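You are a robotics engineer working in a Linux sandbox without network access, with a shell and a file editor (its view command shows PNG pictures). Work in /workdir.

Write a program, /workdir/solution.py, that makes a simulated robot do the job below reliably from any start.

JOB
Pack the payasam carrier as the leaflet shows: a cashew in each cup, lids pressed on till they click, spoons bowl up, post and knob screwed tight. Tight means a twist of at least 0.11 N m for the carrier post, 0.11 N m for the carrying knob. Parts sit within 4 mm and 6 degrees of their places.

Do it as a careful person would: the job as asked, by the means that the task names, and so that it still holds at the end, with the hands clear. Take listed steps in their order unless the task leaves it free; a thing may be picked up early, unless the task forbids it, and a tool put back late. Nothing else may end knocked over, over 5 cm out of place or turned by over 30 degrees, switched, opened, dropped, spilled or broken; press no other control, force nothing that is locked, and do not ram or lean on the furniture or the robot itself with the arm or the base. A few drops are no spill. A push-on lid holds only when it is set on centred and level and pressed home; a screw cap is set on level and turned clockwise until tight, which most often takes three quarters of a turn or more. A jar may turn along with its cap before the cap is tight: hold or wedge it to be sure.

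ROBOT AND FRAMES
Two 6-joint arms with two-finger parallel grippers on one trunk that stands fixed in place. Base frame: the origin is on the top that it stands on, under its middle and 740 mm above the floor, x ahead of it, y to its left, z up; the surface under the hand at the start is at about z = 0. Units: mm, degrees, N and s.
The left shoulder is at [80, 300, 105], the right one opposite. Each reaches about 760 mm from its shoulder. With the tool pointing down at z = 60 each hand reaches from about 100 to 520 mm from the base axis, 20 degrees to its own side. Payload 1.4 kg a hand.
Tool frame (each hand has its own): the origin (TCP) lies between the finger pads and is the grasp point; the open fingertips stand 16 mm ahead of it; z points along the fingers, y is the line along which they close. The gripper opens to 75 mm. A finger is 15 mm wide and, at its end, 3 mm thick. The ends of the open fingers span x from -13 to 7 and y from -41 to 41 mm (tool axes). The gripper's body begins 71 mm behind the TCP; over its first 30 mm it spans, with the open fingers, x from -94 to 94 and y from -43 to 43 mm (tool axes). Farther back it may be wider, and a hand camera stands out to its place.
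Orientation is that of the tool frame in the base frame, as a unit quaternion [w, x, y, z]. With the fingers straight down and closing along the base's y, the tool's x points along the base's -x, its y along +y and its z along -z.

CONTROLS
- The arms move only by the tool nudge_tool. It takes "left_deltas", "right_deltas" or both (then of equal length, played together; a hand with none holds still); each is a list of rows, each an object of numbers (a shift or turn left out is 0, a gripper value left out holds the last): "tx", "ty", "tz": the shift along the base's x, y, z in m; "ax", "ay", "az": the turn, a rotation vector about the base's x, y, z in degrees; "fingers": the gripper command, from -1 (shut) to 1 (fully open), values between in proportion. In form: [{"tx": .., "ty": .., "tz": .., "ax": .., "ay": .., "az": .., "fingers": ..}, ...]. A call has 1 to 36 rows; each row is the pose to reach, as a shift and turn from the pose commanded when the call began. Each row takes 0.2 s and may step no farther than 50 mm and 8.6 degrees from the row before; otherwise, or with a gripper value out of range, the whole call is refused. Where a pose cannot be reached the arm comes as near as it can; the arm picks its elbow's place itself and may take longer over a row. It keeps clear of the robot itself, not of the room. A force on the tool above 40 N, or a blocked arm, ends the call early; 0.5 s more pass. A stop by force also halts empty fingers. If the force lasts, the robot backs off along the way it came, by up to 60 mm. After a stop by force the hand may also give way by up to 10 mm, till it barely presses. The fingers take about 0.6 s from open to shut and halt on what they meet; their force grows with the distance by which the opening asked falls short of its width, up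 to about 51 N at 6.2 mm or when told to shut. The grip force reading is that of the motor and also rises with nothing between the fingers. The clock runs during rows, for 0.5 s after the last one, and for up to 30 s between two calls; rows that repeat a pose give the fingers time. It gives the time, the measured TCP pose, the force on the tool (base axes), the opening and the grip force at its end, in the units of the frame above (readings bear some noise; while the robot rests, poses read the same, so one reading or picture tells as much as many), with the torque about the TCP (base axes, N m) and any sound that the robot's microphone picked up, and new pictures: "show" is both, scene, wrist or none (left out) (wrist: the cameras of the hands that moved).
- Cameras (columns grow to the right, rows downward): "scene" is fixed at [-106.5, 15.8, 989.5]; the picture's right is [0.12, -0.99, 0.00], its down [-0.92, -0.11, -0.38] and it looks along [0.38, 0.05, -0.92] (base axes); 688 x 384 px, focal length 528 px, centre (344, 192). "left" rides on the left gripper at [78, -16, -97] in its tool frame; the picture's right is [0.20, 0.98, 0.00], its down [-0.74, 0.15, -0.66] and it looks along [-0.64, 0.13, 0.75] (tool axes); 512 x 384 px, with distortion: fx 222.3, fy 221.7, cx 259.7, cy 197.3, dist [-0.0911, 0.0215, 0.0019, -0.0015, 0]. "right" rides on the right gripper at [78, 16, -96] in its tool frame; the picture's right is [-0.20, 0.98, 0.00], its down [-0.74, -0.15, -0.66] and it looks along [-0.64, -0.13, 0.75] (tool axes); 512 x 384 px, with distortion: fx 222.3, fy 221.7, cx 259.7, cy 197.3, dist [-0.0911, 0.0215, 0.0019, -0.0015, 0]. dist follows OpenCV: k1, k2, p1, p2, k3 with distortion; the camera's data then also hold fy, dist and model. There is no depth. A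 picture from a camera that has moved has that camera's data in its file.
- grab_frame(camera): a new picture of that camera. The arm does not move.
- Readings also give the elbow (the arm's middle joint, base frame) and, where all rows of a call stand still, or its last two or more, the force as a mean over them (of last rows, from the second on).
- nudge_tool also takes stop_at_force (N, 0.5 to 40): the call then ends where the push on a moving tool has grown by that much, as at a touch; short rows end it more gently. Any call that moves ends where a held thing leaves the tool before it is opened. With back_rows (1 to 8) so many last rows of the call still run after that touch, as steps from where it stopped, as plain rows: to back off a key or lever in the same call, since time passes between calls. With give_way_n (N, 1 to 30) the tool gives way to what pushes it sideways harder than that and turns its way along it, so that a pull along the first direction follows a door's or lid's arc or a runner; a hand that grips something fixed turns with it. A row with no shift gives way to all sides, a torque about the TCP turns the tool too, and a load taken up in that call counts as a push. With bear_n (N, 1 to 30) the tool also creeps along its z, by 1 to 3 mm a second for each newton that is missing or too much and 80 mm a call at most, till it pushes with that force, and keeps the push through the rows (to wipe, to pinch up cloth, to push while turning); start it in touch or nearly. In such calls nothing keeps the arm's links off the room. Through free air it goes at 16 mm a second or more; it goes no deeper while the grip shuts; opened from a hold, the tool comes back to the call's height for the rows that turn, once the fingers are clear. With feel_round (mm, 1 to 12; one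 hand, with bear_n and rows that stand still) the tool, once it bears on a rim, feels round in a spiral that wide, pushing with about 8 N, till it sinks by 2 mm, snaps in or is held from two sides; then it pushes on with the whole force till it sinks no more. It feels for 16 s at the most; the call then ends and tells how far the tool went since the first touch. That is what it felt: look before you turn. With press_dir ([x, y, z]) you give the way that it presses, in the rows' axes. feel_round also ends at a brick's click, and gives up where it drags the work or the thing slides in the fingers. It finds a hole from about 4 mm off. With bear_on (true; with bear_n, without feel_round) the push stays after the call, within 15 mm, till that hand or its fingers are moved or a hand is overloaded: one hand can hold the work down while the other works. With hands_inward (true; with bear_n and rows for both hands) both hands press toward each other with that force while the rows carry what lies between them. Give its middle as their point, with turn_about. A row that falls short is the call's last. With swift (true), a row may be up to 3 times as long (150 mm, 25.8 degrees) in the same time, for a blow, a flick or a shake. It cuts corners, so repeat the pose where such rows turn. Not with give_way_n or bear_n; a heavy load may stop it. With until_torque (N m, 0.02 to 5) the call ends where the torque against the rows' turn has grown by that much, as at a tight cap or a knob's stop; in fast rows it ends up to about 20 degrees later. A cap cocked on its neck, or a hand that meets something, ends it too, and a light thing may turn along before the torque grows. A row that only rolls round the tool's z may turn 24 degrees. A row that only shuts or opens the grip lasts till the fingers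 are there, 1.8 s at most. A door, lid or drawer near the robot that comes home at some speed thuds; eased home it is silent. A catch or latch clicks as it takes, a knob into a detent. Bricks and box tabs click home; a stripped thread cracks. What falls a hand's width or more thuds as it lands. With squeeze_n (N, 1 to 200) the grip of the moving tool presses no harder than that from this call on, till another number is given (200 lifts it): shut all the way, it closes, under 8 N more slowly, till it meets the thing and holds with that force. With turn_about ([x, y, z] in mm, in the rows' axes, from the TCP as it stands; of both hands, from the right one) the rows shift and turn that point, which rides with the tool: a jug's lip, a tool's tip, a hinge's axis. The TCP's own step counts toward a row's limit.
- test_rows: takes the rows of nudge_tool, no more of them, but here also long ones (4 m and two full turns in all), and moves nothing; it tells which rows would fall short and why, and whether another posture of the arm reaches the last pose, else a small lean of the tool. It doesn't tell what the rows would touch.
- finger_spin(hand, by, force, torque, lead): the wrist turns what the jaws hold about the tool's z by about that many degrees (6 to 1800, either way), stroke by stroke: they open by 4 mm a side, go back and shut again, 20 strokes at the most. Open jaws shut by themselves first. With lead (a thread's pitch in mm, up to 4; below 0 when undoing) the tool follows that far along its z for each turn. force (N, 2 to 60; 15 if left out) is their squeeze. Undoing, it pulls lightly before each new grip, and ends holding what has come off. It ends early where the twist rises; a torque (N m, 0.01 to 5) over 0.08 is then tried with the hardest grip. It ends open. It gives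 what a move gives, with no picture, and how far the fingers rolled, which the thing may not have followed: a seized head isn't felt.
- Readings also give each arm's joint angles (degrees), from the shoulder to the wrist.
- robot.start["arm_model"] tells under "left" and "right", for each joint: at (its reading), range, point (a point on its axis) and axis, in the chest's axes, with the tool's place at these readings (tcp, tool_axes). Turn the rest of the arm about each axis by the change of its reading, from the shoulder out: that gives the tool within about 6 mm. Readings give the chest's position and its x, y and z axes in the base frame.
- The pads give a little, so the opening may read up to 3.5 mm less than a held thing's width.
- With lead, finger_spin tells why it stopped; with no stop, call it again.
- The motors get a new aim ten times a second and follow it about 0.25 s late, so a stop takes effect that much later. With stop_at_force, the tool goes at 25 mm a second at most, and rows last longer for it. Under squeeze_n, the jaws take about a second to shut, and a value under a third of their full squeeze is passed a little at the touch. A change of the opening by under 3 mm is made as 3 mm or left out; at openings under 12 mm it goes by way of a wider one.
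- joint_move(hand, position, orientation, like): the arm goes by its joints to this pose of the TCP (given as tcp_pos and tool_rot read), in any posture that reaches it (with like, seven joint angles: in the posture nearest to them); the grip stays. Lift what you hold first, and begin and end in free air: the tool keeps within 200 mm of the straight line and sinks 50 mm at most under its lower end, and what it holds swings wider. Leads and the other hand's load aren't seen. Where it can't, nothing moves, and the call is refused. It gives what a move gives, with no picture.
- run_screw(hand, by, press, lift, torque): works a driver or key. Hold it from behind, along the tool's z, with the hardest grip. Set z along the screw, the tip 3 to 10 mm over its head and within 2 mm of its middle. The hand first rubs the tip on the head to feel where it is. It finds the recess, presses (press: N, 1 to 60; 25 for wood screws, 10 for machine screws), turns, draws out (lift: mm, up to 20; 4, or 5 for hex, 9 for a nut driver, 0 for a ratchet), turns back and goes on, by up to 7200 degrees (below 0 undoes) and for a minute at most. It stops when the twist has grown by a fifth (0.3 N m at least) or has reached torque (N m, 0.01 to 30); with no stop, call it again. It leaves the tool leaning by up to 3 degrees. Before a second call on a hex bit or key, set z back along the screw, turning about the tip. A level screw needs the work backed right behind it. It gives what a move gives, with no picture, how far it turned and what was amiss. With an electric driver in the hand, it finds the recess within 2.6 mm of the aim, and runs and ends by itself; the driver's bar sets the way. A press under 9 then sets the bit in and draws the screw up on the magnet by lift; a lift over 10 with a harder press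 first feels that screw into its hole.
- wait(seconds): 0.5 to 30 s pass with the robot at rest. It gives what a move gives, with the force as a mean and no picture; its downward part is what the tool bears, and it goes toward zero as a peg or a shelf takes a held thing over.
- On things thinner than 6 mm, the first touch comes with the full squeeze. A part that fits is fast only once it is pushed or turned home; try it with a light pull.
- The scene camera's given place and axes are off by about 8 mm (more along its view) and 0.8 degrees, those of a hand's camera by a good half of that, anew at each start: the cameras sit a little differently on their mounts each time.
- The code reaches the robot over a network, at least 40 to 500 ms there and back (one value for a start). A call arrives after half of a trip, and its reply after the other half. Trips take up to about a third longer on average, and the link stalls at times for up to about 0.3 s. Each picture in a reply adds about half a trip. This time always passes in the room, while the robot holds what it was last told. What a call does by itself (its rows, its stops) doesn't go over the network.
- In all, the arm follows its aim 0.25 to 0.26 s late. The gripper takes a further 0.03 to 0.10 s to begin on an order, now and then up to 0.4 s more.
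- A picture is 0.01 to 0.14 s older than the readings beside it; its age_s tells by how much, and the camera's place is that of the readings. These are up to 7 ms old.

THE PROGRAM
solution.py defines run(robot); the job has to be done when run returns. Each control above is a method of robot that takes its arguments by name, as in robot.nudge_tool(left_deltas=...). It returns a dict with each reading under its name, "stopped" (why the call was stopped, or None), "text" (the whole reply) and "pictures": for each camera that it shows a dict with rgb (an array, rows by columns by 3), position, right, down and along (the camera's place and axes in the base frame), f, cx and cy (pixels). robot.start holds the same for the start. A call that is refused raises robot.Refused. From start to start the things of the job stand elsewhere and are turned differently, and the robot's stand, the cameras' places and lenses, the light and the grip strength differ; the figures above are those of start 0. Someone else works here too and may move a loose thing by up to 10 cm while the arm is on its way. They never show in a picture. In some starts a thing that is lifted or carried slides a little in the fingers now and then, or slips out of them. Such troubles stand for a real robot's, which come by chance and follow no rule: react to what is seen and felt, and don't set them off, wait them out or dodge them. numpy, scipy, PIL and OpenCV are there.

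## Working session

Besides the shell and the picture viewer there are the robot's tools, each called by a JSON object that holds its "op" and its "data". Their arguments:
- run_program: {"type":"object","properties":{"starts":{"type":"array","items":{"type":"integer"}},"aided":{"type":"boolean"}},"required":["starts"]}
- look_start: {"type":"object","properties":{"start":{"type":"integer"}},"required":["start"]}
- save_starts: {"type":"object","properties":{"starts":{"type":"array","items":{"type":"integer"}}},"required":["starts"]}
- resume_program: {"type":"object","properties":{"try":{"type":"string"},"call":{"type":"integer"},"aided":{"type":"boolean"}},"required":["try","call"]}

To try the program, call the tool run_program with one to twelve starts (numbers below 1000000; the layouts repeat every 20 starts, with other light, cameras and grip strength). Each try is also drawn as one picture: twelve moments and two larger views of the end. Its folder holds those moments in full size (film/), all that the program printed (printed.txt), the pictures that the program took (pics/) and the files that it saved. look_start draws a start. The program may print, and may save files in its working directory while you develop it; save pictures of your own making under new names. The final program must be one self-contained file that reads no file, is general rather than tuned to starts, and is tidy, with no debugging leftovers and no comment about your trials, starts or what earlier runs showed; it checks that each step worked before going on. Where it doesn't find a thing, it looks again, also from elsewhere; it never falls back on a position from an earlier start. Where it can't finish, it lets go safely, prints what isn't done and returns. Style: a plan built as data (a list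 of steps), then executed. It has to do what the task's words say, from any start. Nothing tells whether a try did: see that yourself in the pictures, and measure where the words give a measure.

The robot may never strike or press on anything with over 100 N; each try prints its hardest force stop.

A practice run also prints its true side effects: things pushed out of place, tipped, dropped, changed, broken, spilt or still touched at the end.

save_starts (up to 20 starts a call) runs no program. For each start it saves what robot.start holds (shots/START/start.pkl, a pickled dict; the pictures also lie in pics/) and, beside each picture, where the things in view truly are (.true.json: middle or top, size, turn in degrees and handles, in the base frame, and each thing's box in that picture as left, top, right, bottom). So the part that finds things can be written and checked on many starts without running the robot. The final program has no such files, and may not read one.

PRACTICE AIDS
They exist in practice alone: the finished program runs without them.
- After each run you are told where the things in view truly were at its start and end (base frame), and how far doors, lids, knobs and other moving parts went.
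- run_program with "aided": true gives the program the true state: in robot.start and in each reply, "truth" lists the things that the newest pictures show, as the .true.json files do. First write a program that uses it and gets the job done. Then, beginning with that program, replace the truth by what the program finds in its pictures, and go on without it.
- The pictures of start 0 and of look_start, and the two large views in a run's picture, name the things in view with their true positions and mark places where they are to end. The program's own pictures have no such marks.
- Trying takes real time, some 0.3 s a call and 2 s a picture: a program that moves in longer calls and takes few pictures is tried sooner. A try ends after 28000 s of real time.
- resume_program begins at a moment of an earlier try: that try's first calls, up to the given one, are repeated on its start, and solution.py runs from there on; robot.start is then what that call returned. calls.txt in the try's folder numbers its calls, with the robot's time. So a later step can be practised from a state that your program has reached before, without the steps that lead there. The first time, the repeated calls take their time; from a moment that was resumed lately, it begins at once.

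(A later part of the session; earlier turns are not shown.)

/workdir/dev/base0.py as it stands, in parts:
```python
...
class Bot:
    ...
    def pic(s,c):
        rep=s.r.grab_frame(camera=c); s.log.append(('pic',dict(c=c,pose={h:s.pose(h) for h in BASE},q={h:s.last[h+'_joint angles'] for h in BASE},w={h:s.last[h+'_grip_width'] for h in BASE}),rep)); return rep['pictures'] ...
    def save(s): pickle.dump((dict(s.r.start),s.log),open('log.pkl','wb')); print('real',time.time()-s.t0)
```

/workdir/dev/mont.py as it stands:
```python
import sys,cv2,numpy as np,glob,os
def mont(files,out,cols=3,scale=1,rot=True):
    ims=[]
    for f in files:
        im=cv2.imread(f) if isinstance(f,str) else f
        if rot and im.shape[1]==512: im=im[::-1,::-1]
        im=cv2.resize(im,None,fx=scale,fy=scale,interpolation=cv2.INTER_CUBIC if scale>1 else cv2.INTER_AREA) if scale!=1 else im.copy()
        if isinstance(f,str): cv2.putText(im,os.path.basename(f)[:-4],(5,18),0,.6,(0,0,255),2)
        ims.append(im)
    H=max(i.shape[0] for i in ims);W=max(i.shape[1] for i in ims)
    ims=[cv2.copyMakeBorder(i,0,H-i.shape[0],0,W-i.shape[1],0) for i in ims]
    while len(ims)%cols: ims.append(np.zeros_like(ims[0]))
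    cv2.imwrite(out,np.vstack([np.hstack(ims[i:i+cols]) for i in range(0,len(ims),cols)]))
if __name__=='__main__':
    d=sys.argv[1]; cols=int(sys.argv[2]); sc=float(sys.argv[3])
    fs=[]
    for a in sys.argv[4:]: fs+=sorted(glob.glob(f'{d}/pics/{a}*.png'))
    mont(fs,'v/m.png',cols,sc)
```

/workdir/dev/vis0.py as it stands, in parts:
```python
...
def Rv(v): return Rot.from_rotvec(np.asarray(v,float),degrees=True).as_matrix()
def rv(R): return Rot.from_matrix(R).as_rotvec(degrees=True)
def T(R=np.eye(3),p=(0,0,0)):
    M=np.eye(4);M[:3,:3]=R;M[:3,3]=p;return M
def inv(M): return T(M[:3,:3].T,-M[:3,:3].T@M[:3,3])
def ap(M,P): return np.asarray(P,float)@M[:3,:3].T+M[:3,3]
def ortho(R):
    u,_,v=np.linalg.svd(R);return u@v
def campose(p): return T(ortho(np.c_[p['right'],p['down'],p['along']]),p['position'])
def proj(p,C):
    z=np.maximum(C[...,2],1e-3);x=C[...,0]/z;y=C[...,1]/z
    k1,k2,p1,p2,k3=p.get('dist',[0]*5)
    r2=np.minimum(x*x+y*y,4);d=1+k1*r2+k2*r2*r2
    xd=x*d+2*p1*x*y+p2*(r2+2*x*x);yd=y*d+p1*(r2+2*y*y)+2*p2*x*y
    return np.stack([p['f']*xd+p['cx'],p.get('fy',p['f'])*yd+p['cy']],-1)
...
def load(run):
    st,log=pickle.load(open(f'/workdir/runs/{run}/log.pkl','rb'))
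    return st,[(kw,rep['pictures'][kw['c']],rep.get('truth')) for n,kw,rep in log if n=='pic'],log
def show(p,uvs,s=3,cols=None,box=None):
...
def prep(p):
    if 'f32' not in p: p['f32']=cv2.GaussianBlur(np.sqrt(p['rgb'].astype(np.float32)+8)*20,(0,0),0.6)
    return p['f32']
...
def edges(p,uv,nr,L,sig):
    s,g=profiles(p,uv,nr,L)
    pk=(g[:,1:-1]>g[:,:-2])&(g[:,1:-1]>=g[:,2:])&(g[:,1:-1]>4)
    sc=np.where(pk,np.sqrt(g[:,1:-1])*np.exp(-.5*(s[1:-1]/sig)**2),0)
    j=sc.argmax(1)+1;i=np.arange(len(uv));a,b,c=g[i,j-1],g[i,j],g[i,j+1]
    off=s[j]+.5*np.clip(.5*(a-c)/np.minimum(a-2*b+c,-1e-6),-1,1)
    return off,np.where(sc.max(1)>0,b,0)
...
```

```bash
cd /workdir; python3 - <<'E'
import sys; sys.path.insert(0,'/workdir/dev')
from vis0 import *
from mont import mont
st,pics,log=load('004_start12')
prev=None
for i,(kw,p,tr) in enumerate(pics[:20]): print(i,kw['c'],kw['w'])
st3,pics3,_=load('004_start3')
print([ (i,[t['centre'][:2] for t in tr if t['name']=='carrier base']) for i,(kw,p,tr) in enumerate(pics3)][::3])
def g(p,box,s): 
    im=(255*(p['rgb'][::-1,::-1,::-1]/255.)**.6).astype(np.uint8)
    return cv2.resize(im[box[1]:box[3],box[0]:box[2]],None,fx=s,fy=s,interpolation=cv2.INTER_CUBIC)
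mont([g(pics[i][1],(40,0,440,240),1.9) for i in (1,3,5,7)],'/workdir/v/a.png',2,rot=False)
mont([g(pics[i][1],(100,40,400,300),1.7) for i in (12,14,16)],'/workdir/v/b.png',3,rot=False)
E
```

```text
0 right {'left': 74.9, 'right': 74.9}
1 right {'left': 74.9, 'right': 74.9}
2 right {'left': 74.9, 'right': 50.0}
3 right {'left': 74.9, 'right': 24.8}
4 right {'left': 74.9, 'right': 0.0}
5 right {'left': 74.9, 'right': 74.9}
6 left {'left': 74.9, 'right': 74.9}
7 left {'left': 74.9, 'right': 74.9}
8 left {'left': 50.0, 'right': 74.9}
9 left {'left': 24.8, 'right': 74.9}
10 left {'left': 0.0, 'right': 74.9}
11 left {'left': 74.5, 'right': 74.9}
12 left {'left': 74.5, 'right': 74.9}
13 right {'left': 74.5, 'right': 74.9}
14 left {'left': 74.5, 'right': 74.9}
15 right {'left': 74.5, 'right': 74.9}
16 left {'left': 74.5, 'right': 74.9}
17 right {'left': 74.5, 'right': 74.9}
18 right {'left': 74.5, 'right': 74.9}
19 right {'left': 74.5, 'right': 74.9}
[(0, [[265.0, 20.0]]), (3, [[265.0, 20.0]]), (6, [[265.0, 20.0]]), (9, [[265.0, 20.0]]), (12, [[265.0, 20.0]]), (15, [[265.0, 20.0]]), (18, [[265.0, 20.0]]), (21, [[265.0, 20.0]]), (24, [[265.0, 20.0]]), (27, [[265.0, 20.0]]), (30, [[265.0, 20.0]]), (33, [[265.0, 20.0]]), (36, [[265.0, 20.0]]), (39, [[265.0, 20.0]]), (42, [[211.0, 35.0]]), (45, [[211.0, 35.0]]), (48, [[211.0, 35.0]]), (51, [[211.0, 35.0]]), (54, [[211.0, 35.0]]), (57, [[211.0, 35.0]]), (60, [[211.0, 35.0]]), (63, [[211.0, 35.0]]), (66, [[211.0, 35.0]]), (69, [[211.0, 35.0]])]
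```

View /workdir/v/a.png

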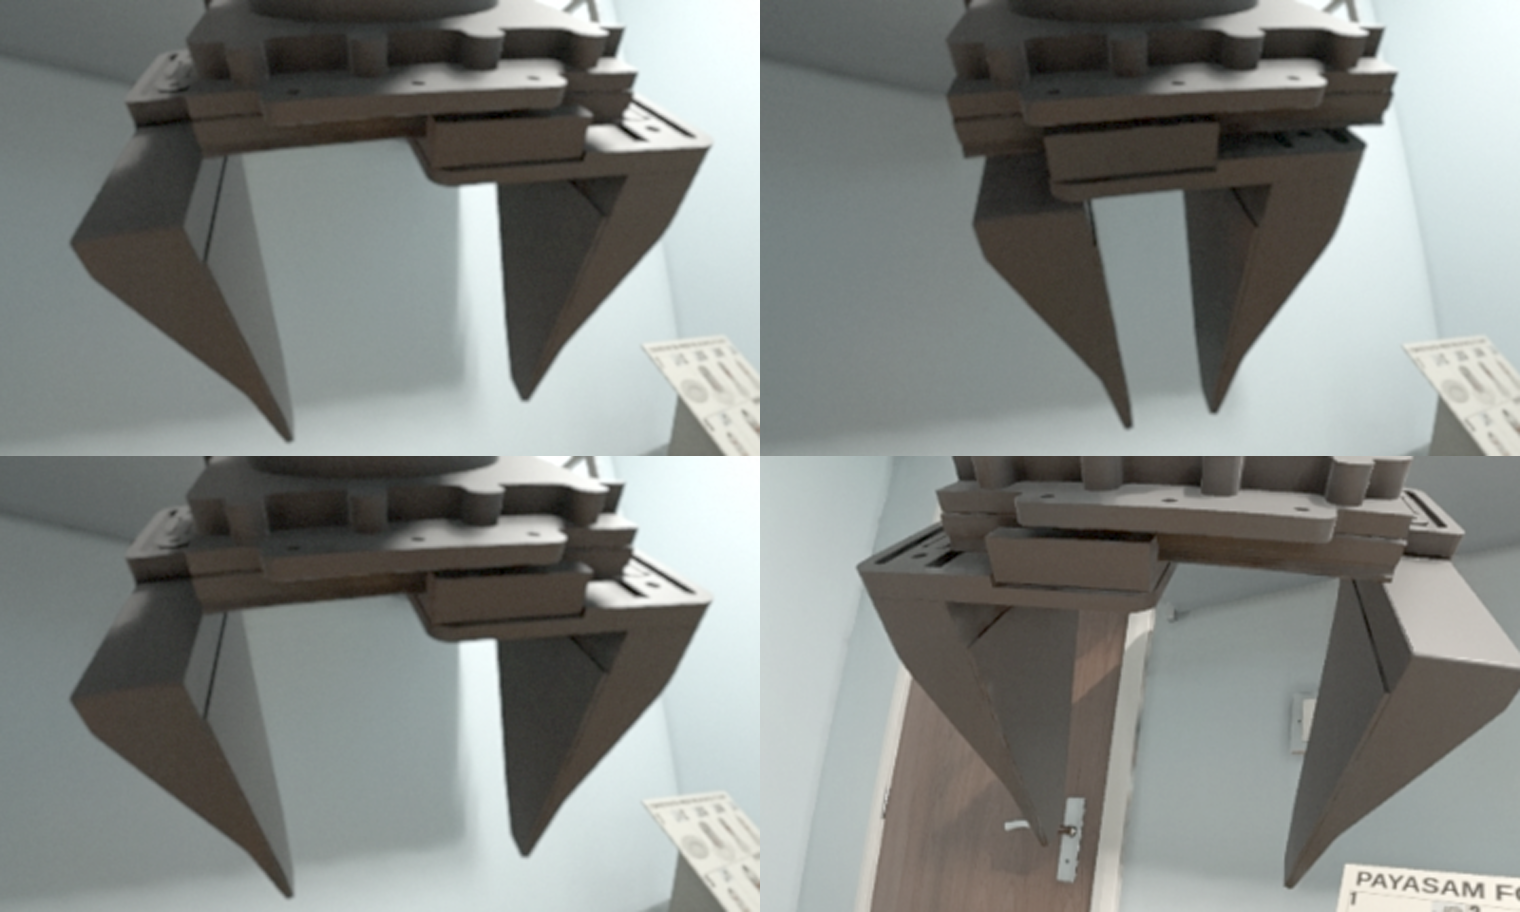

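View /workdir/v/b.png

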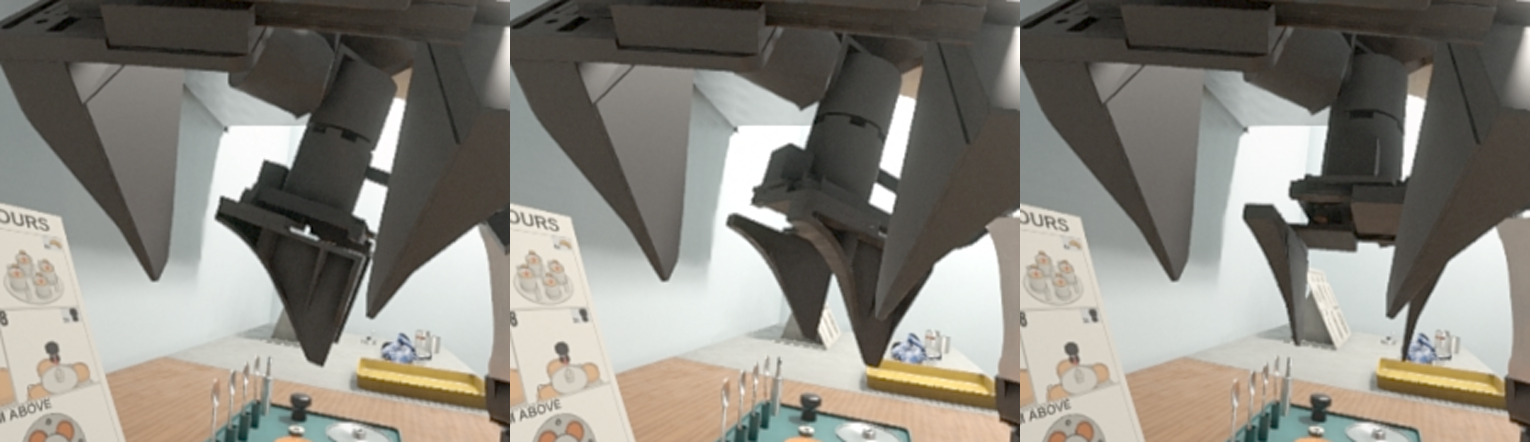

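```bash
cd /workdir; cat > dev/fing1.py <<'E'
import sys; sys.path.insert(0,'/workdir/dev')
from vis0 import *
from mont import mont
from scipy.optimize import least_squares
def q2R(q): return Rot.from_quat([q[1],q[2],q[3],q[0]]).as_matrix()
# nominal mounts
MN={}
for c in('left','right'):
    L=[]
    for i in range(20):
        s=pickle.load(open(f'/workdir/shots/{i}/start.pkl','rb'))
        L.append(inv(T(q2R(s[c+'_tool_rot']),s[c+'_tcp_pos']))@campose(s['pictures'][c]))
    L=np.array(L);MN[c]=T(ortho(L.mean(0)[:3,:3]),L.mean(0)[:3,3]);print(c,np.round(MN[c],4),L.std(0).max(0))
st,pics,log=load('004_start12')
def px(x,y): return np.array([511-(40+(x+.5)/1.9-.5),383-((y+.5)/1.9-.5)])
lab={'Atip':((291,442),(370,429)),'Ao1':((247,393),(343,380)),'Ao2':((92,277),(225,257)),'Ao3':((71,242),(214,225)),
 'Btip':((526,401),(454,413)),'Bi1':((512,378),(441,393)),'Bo1':((558,342),(484,357)),'Bo2':((668,228),(576,233)),'Bo3':((711,146),(605,147))}
p=pics[1][1]
for k,(a,b) in lab.items():
    sg=1 if k[0]=='A' else -1
    def f(X): return np.r_[proj(p,ap(inv(MN['right']),X+[0,sg*37.45,0]))-px(*a),proj(p,ap(inv(MN['right']),X+[0,sg*12.4,0]))-px(*b)]
    r=least_squares(f,np.zeros(3));print(k,np.round(r.x,1),np.round(r.fun,1))
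pickle.dump(MN,open('/workdir/dev/MN.pkl','wb'))
def g(p,box,s): 
    im=(255*(p['rgb'][::-1,::-1,::-1]/255.)**.6).astype(np.uint8)
    return cv2.resize(im[box[1]:box[3],box[0]:box[2]],None,fx=s,fy=s,interpolation=cv2.INTER_CUBIC)
mont([g(pics[1][1],(150,170,215,240),6),g(pics[1][1],(290,160,355,230),6),g(pics[4][1],(225,160,290,230),6)],'/workdir/v/a.png',3,rot=False)
E
python3 dev/fing1.py
```

```text
left [[ 2.02600e-01 -7.38700e-01 -6.42800e-01  7.82071e+01]
 [ 9.79300e-01  1.53000e-01  1.32800e-01 -1.62884e+01]
 [ 2.00000e-04 -6.56400e-01  7.54400e-01 -9.83506e+01]
 [ 0.00000e+00  0.00000e+00  0.00000e+00  1.00000e+00]] [0.00121694 0.00118693 0.00115308 0.21689685]
right [[-2.03300e-01 -7.38300e-01 -6.43100e-01  7.81545e+01]
 [ 9.79100e-01 -1.53300e-01 -1.33600e-01  1.60567e+01]
 [ 1.00000e-04 -6.56800e-01  7.54100e-01 -9.64530e+01]
 [ 0.00000e+00  0.00000e+00  0.00000e+00  1.00000e+00]] [0.00122876 0.00100236 0.00118105 0.7430326 ]
Atip [ 7.8 -0.6 20.4] [-0.  -0.1  0.   0.1]
Ao1 [ 8.5  5.1 -8.1] [-0.1 -0.6  0.1  0.6]
Ao2 [  7.6  23.2 -49.3] [ 0.   0.3 -0.  -0.3]
Ao3 [  7.6  23.  -56.7] [-0.1 -0.7  0.1  0.8]
Btip [ 8.1 -3.4 19.7] [ 0.1  0.3 -0.1 -0.3]
Bi1 [ 0.9 -0.6 16.5] [-0.1 -0.7  0.1  0.7]
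Bo1 [  0.5 -13.4   1.7] [-0.1 -0.7  0.1  0.7]
Bo2 [  4.6 -27.9 -42.2] [ 0.1  1.3 -0.1 -1.2]
Bo3 [  6.  -26.8 -62.9] [ 0.1  1.3 -0.1 -1.3]
```

View /workdir/v/a.png

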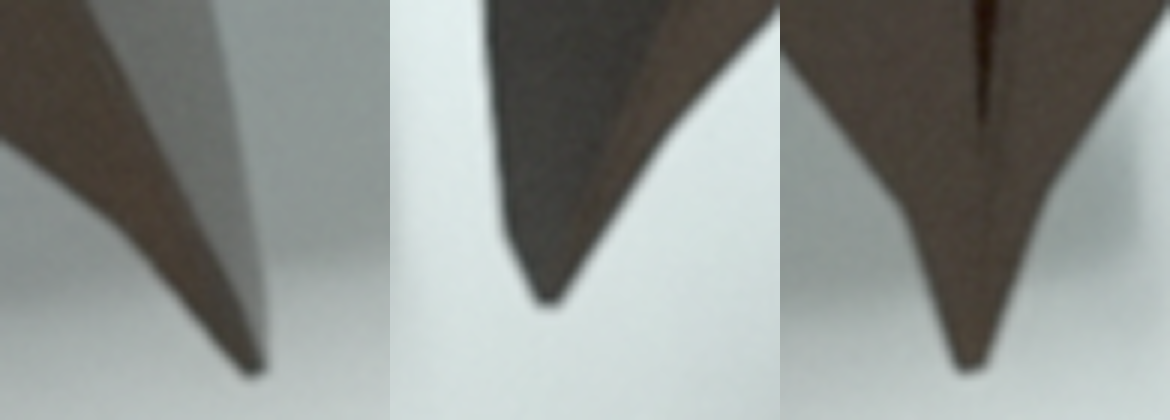

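```bash
cd /workdir; cat > dev/fing2.py <<'E'
import sys; sys.path.insert(0,'/workdir/dev')
from vis0 import *
from mont import mont
def q2R(q): return Rot.from_quat([q[1],q[2],q[3],q[0]]).as_matrix()
for run in('003_start0','004_start12','004_start3'):
    st,pics,log=load(run)
    for c in('left','right'):
        L=np.array([inv(T(kw['pose'][c][1],kw['pose'][c][0]))@campose(p) for kw,p,_ in pics if kw['c']==c])
        print(run,c,np.round(np.median(L,0)[:3,3],2),np.round(L.std(0)[:3,3],2),np.round(rv(ortho(L.mean(0)[:3,:3])),2))
for i in range(20):
    s=pickle.load(open(f'/workdir/shots/{i}/start.pkl','rb'))
    print(i,[np.round((inv(T(q2R(s[c+'_tool_rot']),s[c+'_tcp_pos']))@campose(s['pictures'][c]))[:3,3],1) for c in('left','right')],end='; ')
E
python3 dev/fing2.py
```

```text
003_start0 left [ 77.73 -16.15 -98.05] [0.65 0.17 0.48] [-34.35 -28.03  74.73]
003_start0 right [ 78.83  16.76 -96.67] [0.22 0.32 0.25] [-29.44 -36.31  96.85]
004_start12 left [ 77.63 -16.19 -98.16] [0.59 0.21 0.29] [-34.39 -27.98  74.61]
004_start12 right [ 78.34  15.31 -96.47] [0.55 0.42 0.32] [-29.52 -36.22  96.72]
004_start3 left [ 77.59 -16.21 -98.15] [0.46 0.14 0.38] [-34.34 -27.98  74.68]
004_start3 right [ 77.5   16.12 -96.3 ] [0.42 0.63 0.33] [-29.49 -36.25  96.8 ]
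0 [array([ 78. , -16.4, -98.2]), array([ 78.9,  16.3, -96.4])]; 1 [array([ 78. , -16.1, -98.4]), array([ 77.5,  15.2, -96.6])]; 2 [array([ 78.2, -16.1, -98.3]), array([ 77.8,  16.6, -96.4])]; 3 [array([ 78.2, -16.4, -98.2]), array([ 77.4,  16.5, -96.6])]; 4 [array([ 78.2, -16.1, -98.2]), array([ 79.1,  16. , -96.6])]; 5 [array([ 78.4, -15.9, -98.9]), array([ 78.7,  15.2, -96.6])]; 6 [array([ 77.9, -16.5, -98.6]), array([ 79.1,  16.8, -96.4])]; 7 [array([ 78.1, -16.2, -98.4]), array([ 79.4,  15.9, -96.5])]; 8 [array([ 77.9, -16.1, -98.3]), array([ 79. ,  16.9, -96.3])]; 9 [array([ 78.5, -16.4, -98.7]), array([ 77.7,  15.2, -94.8])]; 10 [array([ 78.5, -16.1, -98.2]), array([ 78.4,  14.9, -96.5])]; 11 [array([ 78.2, -16.3, -98.4]), array([ 78.8,  17.2, -96.7])]; 12 [array([ 78.1, -16.3, -98.5]), array([ 77.7,  15.1, -96.3])]; 13 [array([ 78.6, -16.2, -98.5]), array([ 79.1,  15.9, -96.5])]; 14 [array([ 78.1, -16.4, -98.4]), array([ 76.9,  16.5, -96.8])]; 15 [array([ 78. , -16.7, -98. ]), array([ 77.4,  16.3, -96.6])]; 16 [array([ 78.3, -16.2, -98.2]), array([ 77.6,  15.5, -96.7])]; 17 [array([ 78.3, -16.2, -98.2]), array([ 77.6,  16.4, -96.6])]; 18 [array([ 78.2, -16.3, -98. ]), array([ 77.8,  16.7, -96.4])]; 19 [array([ 78.3, -16.6, -98.4]), array([ 77.4,  15.8, -96.5])]; 
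```

```bash
cd /workdir; python3 - <<'E'
import sys; sys.path.insert(0,'/workdir/dev')
from vis0 import *
np.set_printoptions(suppress=True,linewidth=200)
st,pics,log=load('004_start12')
for c in('right','left'):
  for kw,p,_ in [x for x in pics if x[0]['c']==c][:26:]:
    L=inv(T(kw['pose'][c][1],kw['pose'][c][0]))@campose(p)
    print(c,np.round(L[:3,3],1),np.round(rv(L[:3,:3]),2),kw['w'][c],kw['q'][c])
E
```

```text
right [ 78.   15.2 -96.5] [-29.51 -36.3   96.8 ] 74.9 [0.1, -7.9, 0.0, 94.0, 78.8, 89.7, 0.2]
right [ 77.9  15.6 -96. ] [-29.57 -36.24  96.75] 74.9 [18.4, -34.7, 0.0, 109.4, 59.8, 124.0, 28.5]
right [ 77.8  15.3 -96. ] [-29.62 -36.23  96.69] 50.0 [18.3, -34.7, 0.0, 109.4, 59.5, 124.0, 28.5]
right [ 77.8  15.3 -96.1] [-29.58 -36.24  96.7 ] 24.8 [18.3, -34.7, 0.0, 109.4, 59.5, 124.0, 28.5]
right [ 77.7  15.5 -96.1] [-29.57 -36.25  96.7 ] 0.0 [18.3, -34.7, 0.0, 109.4, 59.5, 124.0, 28.5]
right [ 77.7  15.5 -96.1] [-29.58 -36.25  96.73] 74.9 [18.3, -34.7, 0.0, 109.4, 59.5, 124.0, 28.6]
right [ 78.5  16.3 -97. ] [-29.51 -36.05  96.73] 74.9 [48.5, 15.0, 0.0, 71.7, 82.7, 101.9, 47.8]
right [ 78.7  15.3 -96.8] [-29.43 -36.18  96.65] 74.9 [48.9, 15.4, 0.0, 71.0, 79.6, 91.7, 4.2]
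right [ 79.   16.2 -97.1] [-29.43 -36.12  96.77] 74.9 [48.7, 16.0, 0.0, 70.3, 82.3, 80.2, -40.8]
right [ 78.2  15.1 -96.6] [-29.52 -36.21  96.67] 74.9 [7.1, -12.8, 0.0, 104.9, 73.2, 88.9, -1.3]
right [ 77.8  15.3 -96.5] [-29.48 -36.24  96.79] 74.9 [-6.1, 4.8, 0.0, 95.6, 69.5, 90.3, 0.6]
right [ 77.7  15.3 -96.5] [-29.61 -36.3   96.69] 74.9 [-8.9, 8.0, 0.0, 92.9, 64.3, 90.3, 0.5]
right [ 79.1  15.3 -96.8] [-29.53 -36.28  96.62] 74.9 [-11.0, 7.9, 0.0, 93.6, 65.6, 74.6, -49.8]
right [ 77.3  15.8 -96.4] [-29.5  -36.23  96.73] 74.9 [-6.8, 5.6, 0.0, 95.3, 65.5, 105.3, 49.4]
right [ 77.9  15.3 -96.2] [-29.57 -36.27  96.66] 74.9 [-8.3, -10.4, 0.0, 115.0, 45.8, 91.2, 0.9]
right [ 78.2  15.2 -96.2] [-29.51 -36.3   96.73] 74.9 [3.0, -0.1, 0.0, 102.8, 66.5, 90.3, 0.1]
right [ 78.1  15.2 -96.2] [-29.48 -36.34  96.71] 74.9 [3.6, -1.0, 0.0, 115.5, 56.2, 89.9, -0.2]
right [ 77.9  15.1 -96.2] [-29.54 -36.21  96.7 ] 74.9 [-6.8, -25.6, 0.0, 139.1, 31.6, 89.8, -0.7]
right [ 77.9  15.3 -96.4] [-29.43 -36.37  96.78] 74.9 [-9.2, -4.1, 0.0, 121.2, 62.0, 90.2, -0.2]
right [ 77.8  15.2 -96.6] [-29.47 -36.24  96.63] 74.9 [-9.3, -10.4, 0.0, 130.2, 51.1, 90.1, 0.0]
right [ 78.8  15.1 -96.5] [-29.51 -36.31  96.65] 74.9 [-12.4, -18.2, 0.0, 136.2, 49.3, 74.0, -50.9]
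right [ 77.4  15.9 -96. ] [-29.62 -36.35  96.69] 74.9 [-5.5, -19.7, 0.0, 137.9, 49.0, 105.6, 51.6]
right [ 78.3  15.5 -96.4] [-29.52 -36.27  96.68] 74.9 [18.6, -2.5, 0.0, 124.2, 57.8, 90.8, 0.4]
right [ 78.8  15.  -96.3] [-29.69 -36.12  96.68] 74.9 [19.3, -26.2, 0.0, 143.2, 38.9, 90.3, -0.1]
right [ 78.8  15.2 -96.6] [-29.57 -36.28  96.64] 74.9 [24.3, -2.2, 0.0, 120.8, 50.2, 89.8, -0.1]
right [ 77.9  15.5 -96.1] [-29.52 -36.29  96.69] 74.9 [25.3, -11.7, 0.0, 125.1, 40.0, 100.6, 19.9]
left [ 77.6 -16.  -98.5] [-34.28 -28.    74.53] 74.9 [0.2, -7.9, 0.0, 93.8, 78.9, 89.8, 0.4]
left [ 76.5 -16.4 -97.7] [-34.39 -27.89  74.53] 74.9 [17.9, -34.7, 0.0, 109.5, 59.6, 123.6, 27.9]
left [ 76.5 -16.2 -97.8] [-34.38 -27.87  74.67] 50.0 [18.4, -34.6, 0.0, 109.5, 59.6, 124.1, 28.4]
left [ 76.8 -15.9 -97.9] [-34.28 -28.02  74.61] 24.8 [18.3, -34.6, 0.0, 109.5, 59.6, 124.2, 28.5]
left [ 76.7 -16.  -97.8] [-34.29 -28.    74.62] 0.0 [18.3, -34.6, 0.0, 109.5, 59.6, 124.2, 28.5]
left [ 76.7 -16.1 -97.8] [-34.38 -27.95  74.63] 74.5 [18.4, -34.6, 0.0, 109.5, 59.6, 124.2, 28.5]
left [ 76.5 -16.5 -97.5] [-34.48 -27.92  74.69] 74.5 [17.8, -16.2, 0.0, 105.2, 56.8, 44.0, -46.6]
left [ 76.5 -16.3 -97.6] [-34.37 -28.    74.61] 74.5 [17.9, -16.2, 0.0, 105.2, 56.8, 44.0, -46.6]
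left [ 76.7 -16.6 -97.7] [-34.56 -27.95  74.67] 74.5 [17.9, -16.2, 0.0, 105.1, 56.9, 44.0, -46.6]
left [ 77.9 -16.1 -98.4] [-34.33 -27.9   74.63] 74.5 [25.8, -1.5, 0.0, 110.8, 65.6, 89.7, -0.5]
left [ 77.3 -16.1 -98.4] [-34.34 -28.    74.63] 74.5 [31.7, -14.2, 0.0, 123.0, 55.9, 108.2, 47.6]
left [ 78.2 -16.  -98. ] [-34.37 -28.11  74.63] 74.5 [6.2, -12.3, 0.0, 120.5, 66.0, 90.2, 1.0]
left [ 77.5 -16.  -98.4] [-34.3  -27.87  74.59] 74.5 [12.0, -26.5, 0.0, 130.2, 59.8, 108.6, 48.0]
left [ 78.4 -16.5 -98.7] [-34.47 -28.08  74.62] 74.5 [19.6, 15.3, 0.0, 92.2, 66.6, 90.6, 0.5]
left [ 77.5 -16.5 -98.3] [-34.37 -27.83  74.68] 74.5 [23.7, 3.6, 0.0, 106.8, 53.2, 107.4, 45.4]
left [ 77.9 -16.  -98.2] [-34.4  -28.03  74.51] 74.5 [46.0, 17.2, 0.0, 89.4, 56.0, 81.7, -23.9]
left [ 77.9 -16.3 -98.2] [-34.43 -28.02  74.58] 74.5 [40.9, 18.7, 0.0, 85.7, 63.8, 82.9, -28.3]
left [ 77.5 -15.8 -98.3] [-34.39 -28.    74.61] 74.5 [42.5, 12.8, 0.0, 95.2, 58.0, 94.0, 14.6]
left [ 77.8 -16.2 -98.1] [-34.4  -27.98  74.64] 74.5 [47.3, 27.5, 0.0, 69.1, 69.1, 80.9, -33.3]
left [ 77.8 -16.2 -98.5] [-34.45 -28.    74.63] 74.5 [53.8, 32.9, 0.0, 56.5, 82.9, 84.1, -33.4]
left [ 77.8 -16.4 -98.1] [-34.38 -27.97  74.56] 74.5 [45.7, 32.6, 0.0, 57.9, 80.9, 102.6, 56.2]
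left [ 77.9 -16.4 -98.1] [-34.49 -28.04  74.5 ] 74.5 [43.4, 12.2, 0.0, 86.7, 66.6, 78.9, -39.6]
left [ 77.6 -16.4 -98.1] [-34.51 -28.02  74.6 ] 74.5 [40.1, 13.6, 0.0, 86.5, 62.5, 69.4, -46.8]
left [ 77.7 -16.2 -98.5] [-34.44 -28.04  74.6 ] 74.5 [56.1, 22.3, 0.0, 77.8, 68.5, 80.2, -40.8]
left [ 77.9 -16.2 -98.4] [-34.42 -27.98  74.6 ] 74.5 [42.5, 12.6, 0.0, 93.8, 60.7, 79.5, -38.1]
left [ 78.4 -16.1 -98.3] [-34.44 -28.08  74.65] 74.5 [46.1, 19.5, 0.0, 87.9, 64.5, 89.1, -2.8]
```

```bash
cd /workdir; cat > dev/fing3.py <<'E'
import sys; sys.path.insert(0,'/workdir/dev')
from vis0 import *
from mont import mont
np.set_printoptions(suppress=True,linewidth=200)
MN=pickle.load(open('/workdir/dev/MN.pkl','rb'))
MR=T(MN['right'][:3,:3],(78.2,16.1,-97.2)); F=np.diag([1.,-1,1,1]); ML=F@MR@np.diag([-1.,1,1,1]); M0={'right':MR,'left':ML}
print(ML)
V=np.array([[-30,0,-55],[0,0,16],[7,0,16],[7,2,16],[7,6.5,-11],[7,24,-53],[7,24,-60],
            [-25,0,-45],[0,0,16],[7,0,16],[7,-2,16],[7,-6,-8],[7,-24,-48],[7,-24,-66]],float)
SEG=[(0,1),(1,2),(2,3),(3,4),(4,5),(5,6),(7,8),(8,9),(9,10),(10,11),(11,12),(12,13)]
NS=[20,2,1,10,16,3,20,3,1,10,16,6]
data=[]
for run,k in(('003_start0',0),('004_start12',12),('004_start3',3)):
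    st,pics,log=load(run)
    for c in('left','right'):
        L=[(kw['w'][c],p) for kw,p,_ in pics if kw['c']==c]
        L=[x for x in L if x[0]<70]+[x for x in L if x[0]>70][:4]
        data+=[((k,c),w,p) for w,p in L]
for i in range(20):
    s=pickle.load(open(f'/workdir/shots/{i}/start.pkl','rb'))
    for c in('left','right'): data.append(((i,c),s[c+'_grip_width'],s['pictures'][c]))
keys=sorted(set(d[0] for d in data));X={k:np.zeros(6) for k in keys}
def pts(V,w,c):
    W=V+np.where(np.arange(len(V))<7,1,-1)[:,None]*[0,w/2,0]
    P=np.vstack([W[a]+((np.arange(n)+1)/(n+1))[:,None]*(W[b]-W[a]) for (a,b),n in zip(SEG,NS)]);D=np.vstack([np.tile(W[b]-W[a],(n,1)) for (a,b),n in zip(SEG,NS)])
    m=[1,-1 if c=='left' else 1,1];return P*m,D*m
sid=np.repeat(np.arange(len(SEG)),NS)
def cam(c,x): return T(Rv(x[3:])@M0[c][:3,:3],M0[c][:3,3]+x[:3])
def geo(V,w,c,x,p):
    P,D=pts(V,w,c);I=inv(cam(c,x));uv=proj(p,ap(I,P));t=proj(p,ap(I,P+D*.01))-uv;t/=np.linalg.norm(t,axis=1)[:,None]
    ok=np.ones(len(P),bool)
    if w<20: ok=~np.isin(sid,(0,1,6,7,2,8))
    elif w<45: ok=~np.isin(sid,(0,1))
    if w<60: ok&=~((sid==6)&(P[:,2]<-30))
    return uv,np.c_[-t[:,1],t[:,0]],ok
# coarse start per camera from the tips
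for k in keys:
    c=k[1];w,p=[(w,p) for kk,w,p in data if kk==k and w>70][-1]
    im=prep(p);gx=cv2.Sobel(im,-1,1,0).mean(2)/8;gy=cv2.Sobel(im,-1,0,1).mean(2)/8;gx=cv2.GaussianBlur(gx,(0,0),1);gy=cv2.GaussianBlur(gy,(0,0),1)
    def sc(x):
        uv,nr,ok=geo(V,w,c,np.r_[x,0,0,0],p);u=uv.round().astype(int);return np.minimum(abs(gx[u[:,1],u[:,0]]*nr[:,0]+gy[u[:,1],u[:,0]]*nr[:,1]),12).mean()
    rng=np.random.default_rng(0);Y=rng.normal(size=(500,3))*3
    for _ in range(4):
        v=np.array([sc(x) for x in Y]);E=Y[np.argsort(-v)[:12]];Y=np.vstack([E,E.mean(0)+E.std(0)*rng.normal(size=(100,3))])
    X[k][:3]=E[0]
nv=V.size
for it in range(25):
    n=nv+6*len(keys);H=np.zeros((n,n));b=np.zeros(n);sig=max(1,3*.85**it);rs=[]
    for k,w,p in data:
        c=k[1];uv,nr,ok=geo(V,w,c,X[k],p);off,g=edges(p,uv,nr,np.ceil(2.5*sig),sig);wt=ok*np.minimum(g/15,1)/(1+(off/(.4*sig))**2)
        J=np.zeros((len(uv),n));o=nv+6*keys.index(k)
        for j in range(nv): J[:,j]=((geo(V+.01*np.eye(nv)[j].reshape(-1,3),w,c,X[k],p)[0]-uv)*nr).sum(1)/.01
        for j in range(6): J[:,o+j]=((geo(V,w,c,X[k]+.01*np.eye(6)[j],p)[0]-uv)*nr).sum(1)/.01
        H+=J.T@(J*wt[:,None])*4;b+=J.T@(wt*off)*4;rs.append(np.median(abs(off[ok])))
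    for i,k in enumerate(keys):
        pr=1/np.array([2.5,2.5,2.5,.3,.3,.3])**2;o=nv+6*i;H[o:o+6,o:o+6]+=np.diag(pr);b[o:o+6]-=pr*X[k]
    H[:nv,:nv]+=np.eye(nv)*.5
    for j in(0,1,2,7,8,9): H[3*j+1,3*j+1]+=1e5
    for j in(0,7): H[3*j+2,3*j+2]+=1e5
    def tie(a,bb,sg=1):
        r=np.zeros(n);r[a]=1;r[bb]=-sg;H[:]+=1e3*np.outer(r,r);b[:]-=1e3*r*(V.ravel()[a]-sg*V.ravel()[bb])
    for j in(1,2,3): tie(3*j,3*(j+7));tie(3*j+2,3*(j+7)+2)
    tie(3*3+1,3*10+1,-1);tie(6,9);tie(8,11);tie(5,8)
    x=np.linalg.solve(H,b);V+=x[:nv].reshape(-1,3)
    for i,k in enumerate(keys): X[k]+=x[nv+6*i:][:6]
print(V.round(2),np.round(rs,2));A=np.array([X[k] for k in keys]);print(A[::2].mean(0),A[1::2].mean(0),A.std(0))
print({k:X[k].round(2) for k in keys if k[0] in(0,3,12)})
pickle.dump((V,X,M0),open('/workdir/dev/fing3.pkl','wb'))
ims=[]
for j in(14,15,20):
    k,w,p=data[j];uv,nr,ok=geo(V,w,k[1],X[k],p);ims.append(show(p,[uv[ok]],2,box=(60,20,440,250)))
mont(ims,'/workdir/v/a.png',2,rot=False)
E
time python3 dev/fing3.py
```

```text
[[  0.20330071  -0.73834172  -0.64305546  78.2       ]
 [  0.97911634   0.15326366   0.13357183 -16.1       ]
 [ -0.00006462  -0.65678136   0.75408106 -97.2       ]
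 [  0.           0.           0.           1.        ]]
[[-44.71   0.01 -55.  ]
 [ -6.63  -0.02  13.25]
 [  6.55   0.01  13.25]
 [  6.55   2.72  13.25]
 [  8.82   6.65 -16.36]
 [  8.65  23.77 -57.1 ]
 [  8.35  23.95 -60.11]
 [-48.57  -0.   -45.  ]
 [ -6.61  -0.02  13.24]
 [  6.55   0.01  13.26]
 [  6.53  -2.69  13.24]
 [  8.85  -5.48 -15.86]
 [  8.27 -21.1  -51.66]
 [  6.27 -23.26 -66.15]] [0.25 0.35 0.15 0.12 0.12 0.17 0.14 0.13 0.14 0.2  0.43 0.98 0.3  0.13 0.08 0.12 0.18 0.36 1.   0.17 0.21 0.26 0.24 0.19 0.43 0.83 0.29 0.1  0.1  0.12 0.14 0.29 0.81 0.42 0.12 0.24 0.24 0.12 0.13
 0.21 0.17 0.11 0.12 0.15 0.11 0.23 0.1  0.16 0.47 0.12 0.87 0.15 0.11 0.09 0.15 0.17 0.16 0.15 0.13 0.1  0.16 0.1  0.14 0.24 0.17 0.1  0.65 0.12 0.25 0.13 0.22 0.17 0.15 0.12 0.15 0.13 0.12 0.11]
[ 0.00242912 -0.33216117  0.62678054 -0.01359205  0.01639271 -0.02961378] [ 0.00104981 -1.11209004 -0.6346251  -0.11238682 -0.01512463 -0.0611698 ] [3.35716445 2.18654157 4.68144098 0.2452046  0.24365574 0.14789482]
{(0, 'left'): array([ 3.55, -0.47, -7.58, -0.06,  0.01, -0.04]), (0, 'right'): array([ 3.54, -3.28,  1.53, -0.32,  0.16, -0.11]), (3, 'left'): array([4.27, 3.7 , 2.44, 0.02, 0.72, 0.2 ]), (3, 'right'): array([ 2.49, -5.63, -3.2 , -0.14,  0.33,  0.08]), (12, 'left'): array([-0.17,  1.91, -0.86,  0.12,  0.05,  0.33]), (12, 'right'): array([-1.39,  1.02, -5.07, -0.16, -0.04, -0.28])}
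real	0m29.234s
user	0m50.123s
sys	0m0.320s
```

View /workdir/v/a.png

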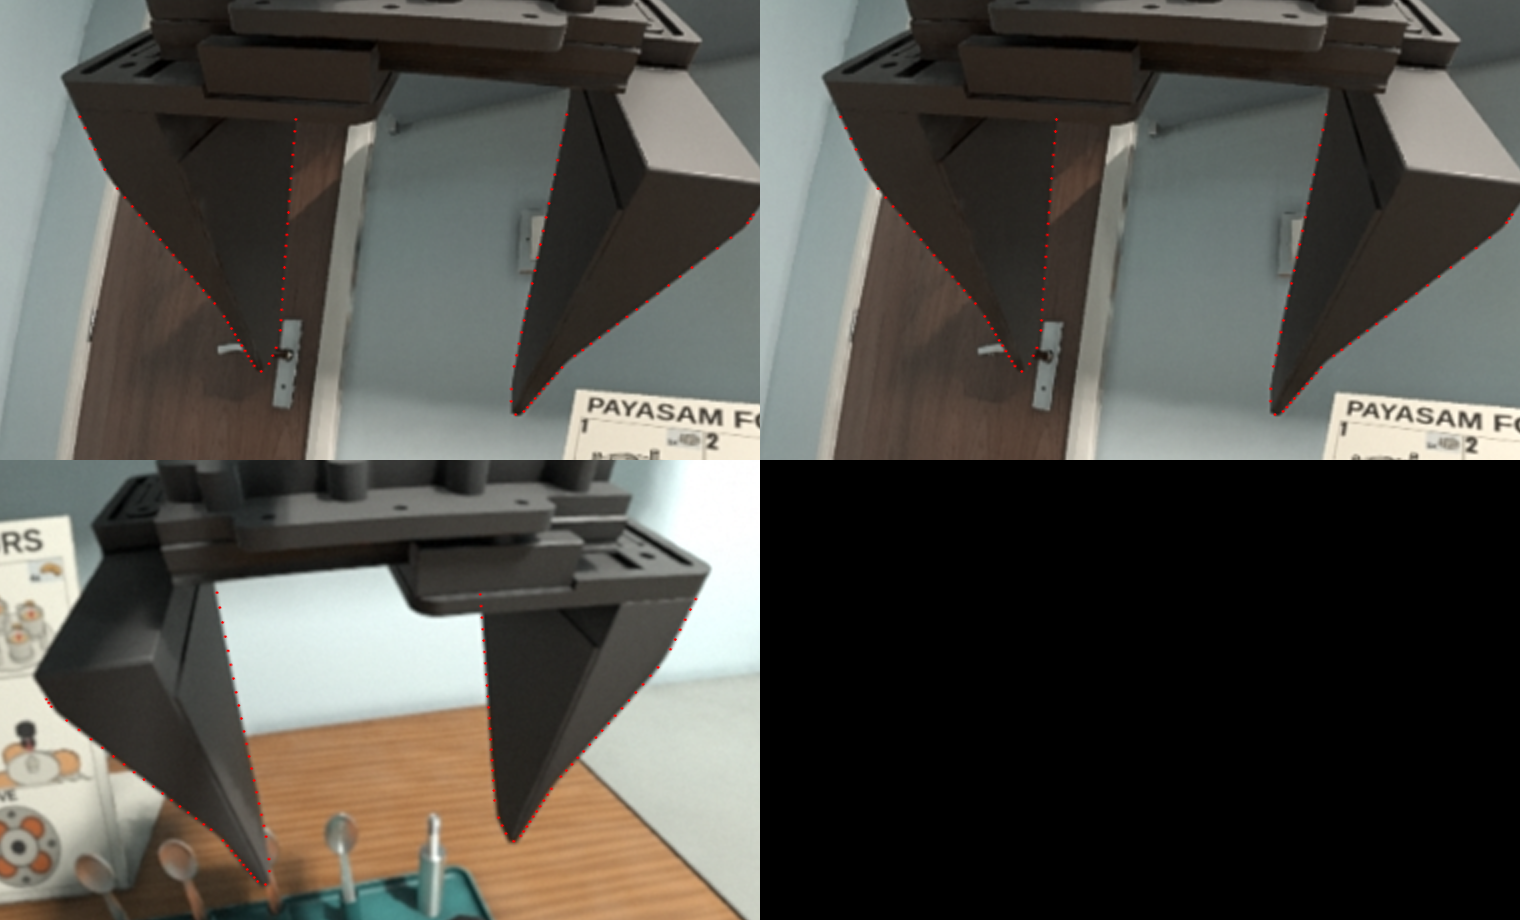

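```bash
cd /workdir; python3 - <<'E'
s=open('dev/fing3.py').read()
s=s.replace("    for j in(0,1,2,7,8,9): H[3*j+1,3*j+1]+=1e5\n","")
s=s.replace("tie(3*3+1,3*10+1,-1);tie(6,9);tie(8,11);tie(5,8)","tie(3*3+1,3*10+1,-1);tie(6,9);tie(8,11);tie(4,25,-1);tie(7,28,-1)")
s=s.replace("H[:nv,:nv]+=np.eye(nv)*.5","H[:nv,:nv]+=np.eye(nv)*2").replace("range(25)","range(40)")
s=s.replace("ims=[]","""for k,w,p in data[:30]:
    uv,nr,ok=geo(V,w,k[1],X[k],p);off,g=edges(p,uv,nr,3,1.5);print(k,w,np.array([np.median(off[ok&(sid==j)]) if (ok&(sid==j)).any() else 0 for j in range(12)]).round(1))
ims=[]""")
s=s.replace("for j in(14,15,20):","for j in(17,18,19,20):").replace("show(p,[uv[ok]],2,box=(60,20,440,250))","show(p,[uv[ok]],4,box=(150,130,360,240))")
open('dev/fing3.py','w').write(s)
E
time python3 dev/fing3.py
```

```text
[[  0.20330071  -0.73834172  -0.64305546  78.2       ]
 [  0.97911634   0.15326366   0.13357183 -16.1       ]
 [ -0.00006462  -0.65678136   0.75408106 -97.2       ]
 [  0.           0.           0.           1.        ]]
[[-65.67   3.34 -55.  ]
 [ -5.44  -0.5   11.78]
 [  6.72   0.09  12.96]
 [  6.72   2.64  12.96]
 [  8.81   6.64 -16.3 ]
 [  8.64  23.87 -57.08]
 [  8.01  24.28 -59.71]
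 [-56.67  -2.66 -45.  ]
 [ -5.43   0.48  11.79]
 [  6.71  -0.06  12.97]
 [  6.73  -2.65  12.95]
 [  8.99  -5.52 -16.27]
 [  8.41 -21.05 -51.99]
 [  6.66 -22.91 -66.12]] [0.32 0.33 0.11 0.1  0.1  0.15 0.13 0.13 0.15 0.21 0.31 0.87 0.36 0.11 0.08 0.1  0.16 0.22 0.88 0.34 0.2  0.26 0.25 0.19 0.36 0.76 0.37 0.08 0.1  0.09 0.12 0.21 0.77 0.29 0.11 0.2  0.19 0.11 0.09
 0.2  0.14 0.1  0.11 0.14 0.1  0.23 0.11 0.12 0.58 0.12 0.92 0.14 0.1  0.1  0.17 0.15 2.01 0.11 0.12 0.1  0.16 0.09 0.15 0.2  0.14 0.11 0.62 0.15 0.21 0.13 0.16 0.15 0.17 0.11 0.14 0.12 0.12 0.11]
[-0.11015526 -0.4500355   0.77898936 -0.09018738  0.02843241 -0.02220514] [ 0.13900961 -1.07015856 -0.7949488  -0.02294552 -0.02827592 -0.0855126 ] [3.27024391 1.95846618 4.677003   0.24712659 0.24668797 0.21826455]
{(0, 'left'): array([ 3.64, -0.86, -7.81, -0.21,  0.01, -0.14]), (0, 'right'): array([ 3.54, -2.59,  1.51, -0.11,  0.14,  0.13]), (3, 'left'): array([ 4.29,  3.14,  2.34, -0.17,  0.72,  0.01]), (3, 'right'): array([ 2.47, -4.86, -3.17,  0.1 ,  0.33,  0.36]), (12, 'left'): array([-0.14,  1.43, -1.03, -0.06,  0.06,  0.18]), (12, 'right'): array([-1.22,  1.18, -5.39, -0.06, -0.04, -0.28])}
(0, 'left') 0.0 [ 0.   0.   0.  -0.8 -0.1 -0.2  0.   0.   0.   1.1  0.4  0.2]
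(0, 'left') 38.2 [ 0.   0.  -0.2  0.1  0.6  0.9 -0.3  0.1  0.3  0.  -0.3 -0.6]
(0, 'left') 74.9 [-0.1 -0.2  0.1 -0.1 -0.1 -0.1  0.  -0.3  0.  -0.1 -0.   0.2]
(0, 'left') 74.9 [-0.1 -0.1  0.2 -0.1 -0.  -0.2 -0.  -0.2 -0.  -0.1 -0.1  0.2]
(0, 'left') 74.9 [-0.1 -0.1  0.1 -0.   0.1  0.2 -0.  -0.2 -0.1 -0.1 -0.1 -0. ]
(0, 'left') 74.9 [ 0.1 -0.2 -0.  -0.1  0.  -0.1  0.2 -0.  -0.   0.2  0.2  0.1]
(0, 'right') 74.9 [ 0.1 -0.2 -0.4 -0.1 -0.1  0.4 -0.1  0.1  0.1 -0.   0.1 -0.1]
(0, 'right') 74.9 [ 0.1 -0.3 -0.4 -0.1 -0.1  0.4 -0.1  0.1  0.1 -0.   0.1 -0.1]
(0, 'right') 74.9 [ 0.1  0.1 -0.   0.1  0.1  0.3 -0.2  0.1  0.  -0.1 -0.1 -0.3]
(0, 'right') 74.9 [ 0.1  0.2  0.1  0.3  0.2  0.4 -0.2 -0.1 -0.3 -0.4 -0.2 -0.3]
(12, 'left') 50.0 [-0.  -0.5 -0.1  0.3  0.5  1.1 -0.3 -0.3  0.2 -0.3 -0.3 -0.2]
(12, 'left') 24.8 [ 0.   0.  -0.1  0.9  1.5  2.4  0.1  0.3  0.1 -0.5 -0.9 -1. ]
(12, 'left') 0.0 [ 0.   0.   0.  -0.8 -0.1  0.1  0.   0.   0.   0.8  0.5  0.6]
(12, 'left') 74.9 [-0.1 -0.4  0.  -0.1 -0.2  0.   0.1 -0.  -0.2 -0.2  0.   0.2]
(12, 'left') 74.9 [-0.  -0.3  0.  -0.1 -0.   0.1 -0.2 -0.4 -0.1 -0.1  0.  -0.1]
(12, 'left') 74.5 [ 0.1  0.1 -0.  -0.1 -0.1 -0.1 -0.2 -0.3 -0.1  0.   0.1 -0. ]
(12, 'left') 74.5 [-0.1 -0.2 -0.3 -0.3 -0.2 -0.2 -0.1  0.1  0.2  0.   0.2  0. ]
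(12, 'right') 50.0 [-0.1  1.4 -0.2 -0.1 -0.5 -0.2 -0.3 -0.  -0.  -0.2  0.2  0.2]
(12, 'right') 24.8 [ 0.   0.  -0.  -0.7 -1.4 -1.4 -0.4 -0.5 -0.1  0.5  1.   1.3]
(12, 'right') 0.0 [ 0.   0.   0.   0.9  0.3  1.2  0.   0.   0.  -0.9 -0.1 -0.1]
(12, 'right') 74.9 [ 0.2  1.  -0.7 -0.4 -0.1  0.6 -0.2  0.3  0.4 -0.1  0.1 -0.2]
(12, 'right') 74.9 [-0.1  0.5 -0.2  0.1 -0.   0.4 -0.4  0.1  0.  -0.5 -0.3 -0.4]
(12, 'right') 74.9 [-0.1  0.3 -0.2  0.1 -0.   0.4 -0.4  0.1  0.  -0.5 -0.3 -0.4]
(12, 'right') 74.9 [ 0.2  0.5 -0.3  0.1  0.1  0.6 -0.2  0.4  0.2 -0.1  0.  -0.3]
(3, 'left') 50.0 [ 0.1 -0.5 -0.5  0.3  0.6  1.1 -0.1  0.1  0.4 -0.3 -0.4 -0.7]
(3, 'left') 25.1 [ 0.   0.  -0.3  0.6  1.3  1.9 -0.3  0.3  0.5 -0.6 -0.8 -1.4]
(3, 'left') 0.0 [ 0.   0.   0.  -0.8 -0.1  0.1  0.   0.   0.   0.8  0.4  0.2]
(3, 'left') 75.0 [ 0.1 -0.  -0.2 -0.  -0.   0.1 -0.1  0.   0.1 -0.1  0.1 -0. ]
(3, 'left') 75.0 [ 0.1 -0.1 -0.2 -0.  -0.1  0.  -0.2 -0.1  0.5 -0.1  0.1 -0.1]
(3, 'left') 75.0 [ 0.1 -0.1 -0.2 -0.1 -0.1  0.  -0.1 -0.1  0.7  0.   0.1 -0.1]
real	0m42.044s
user	1m15.912s
sys	0m0.300s
```

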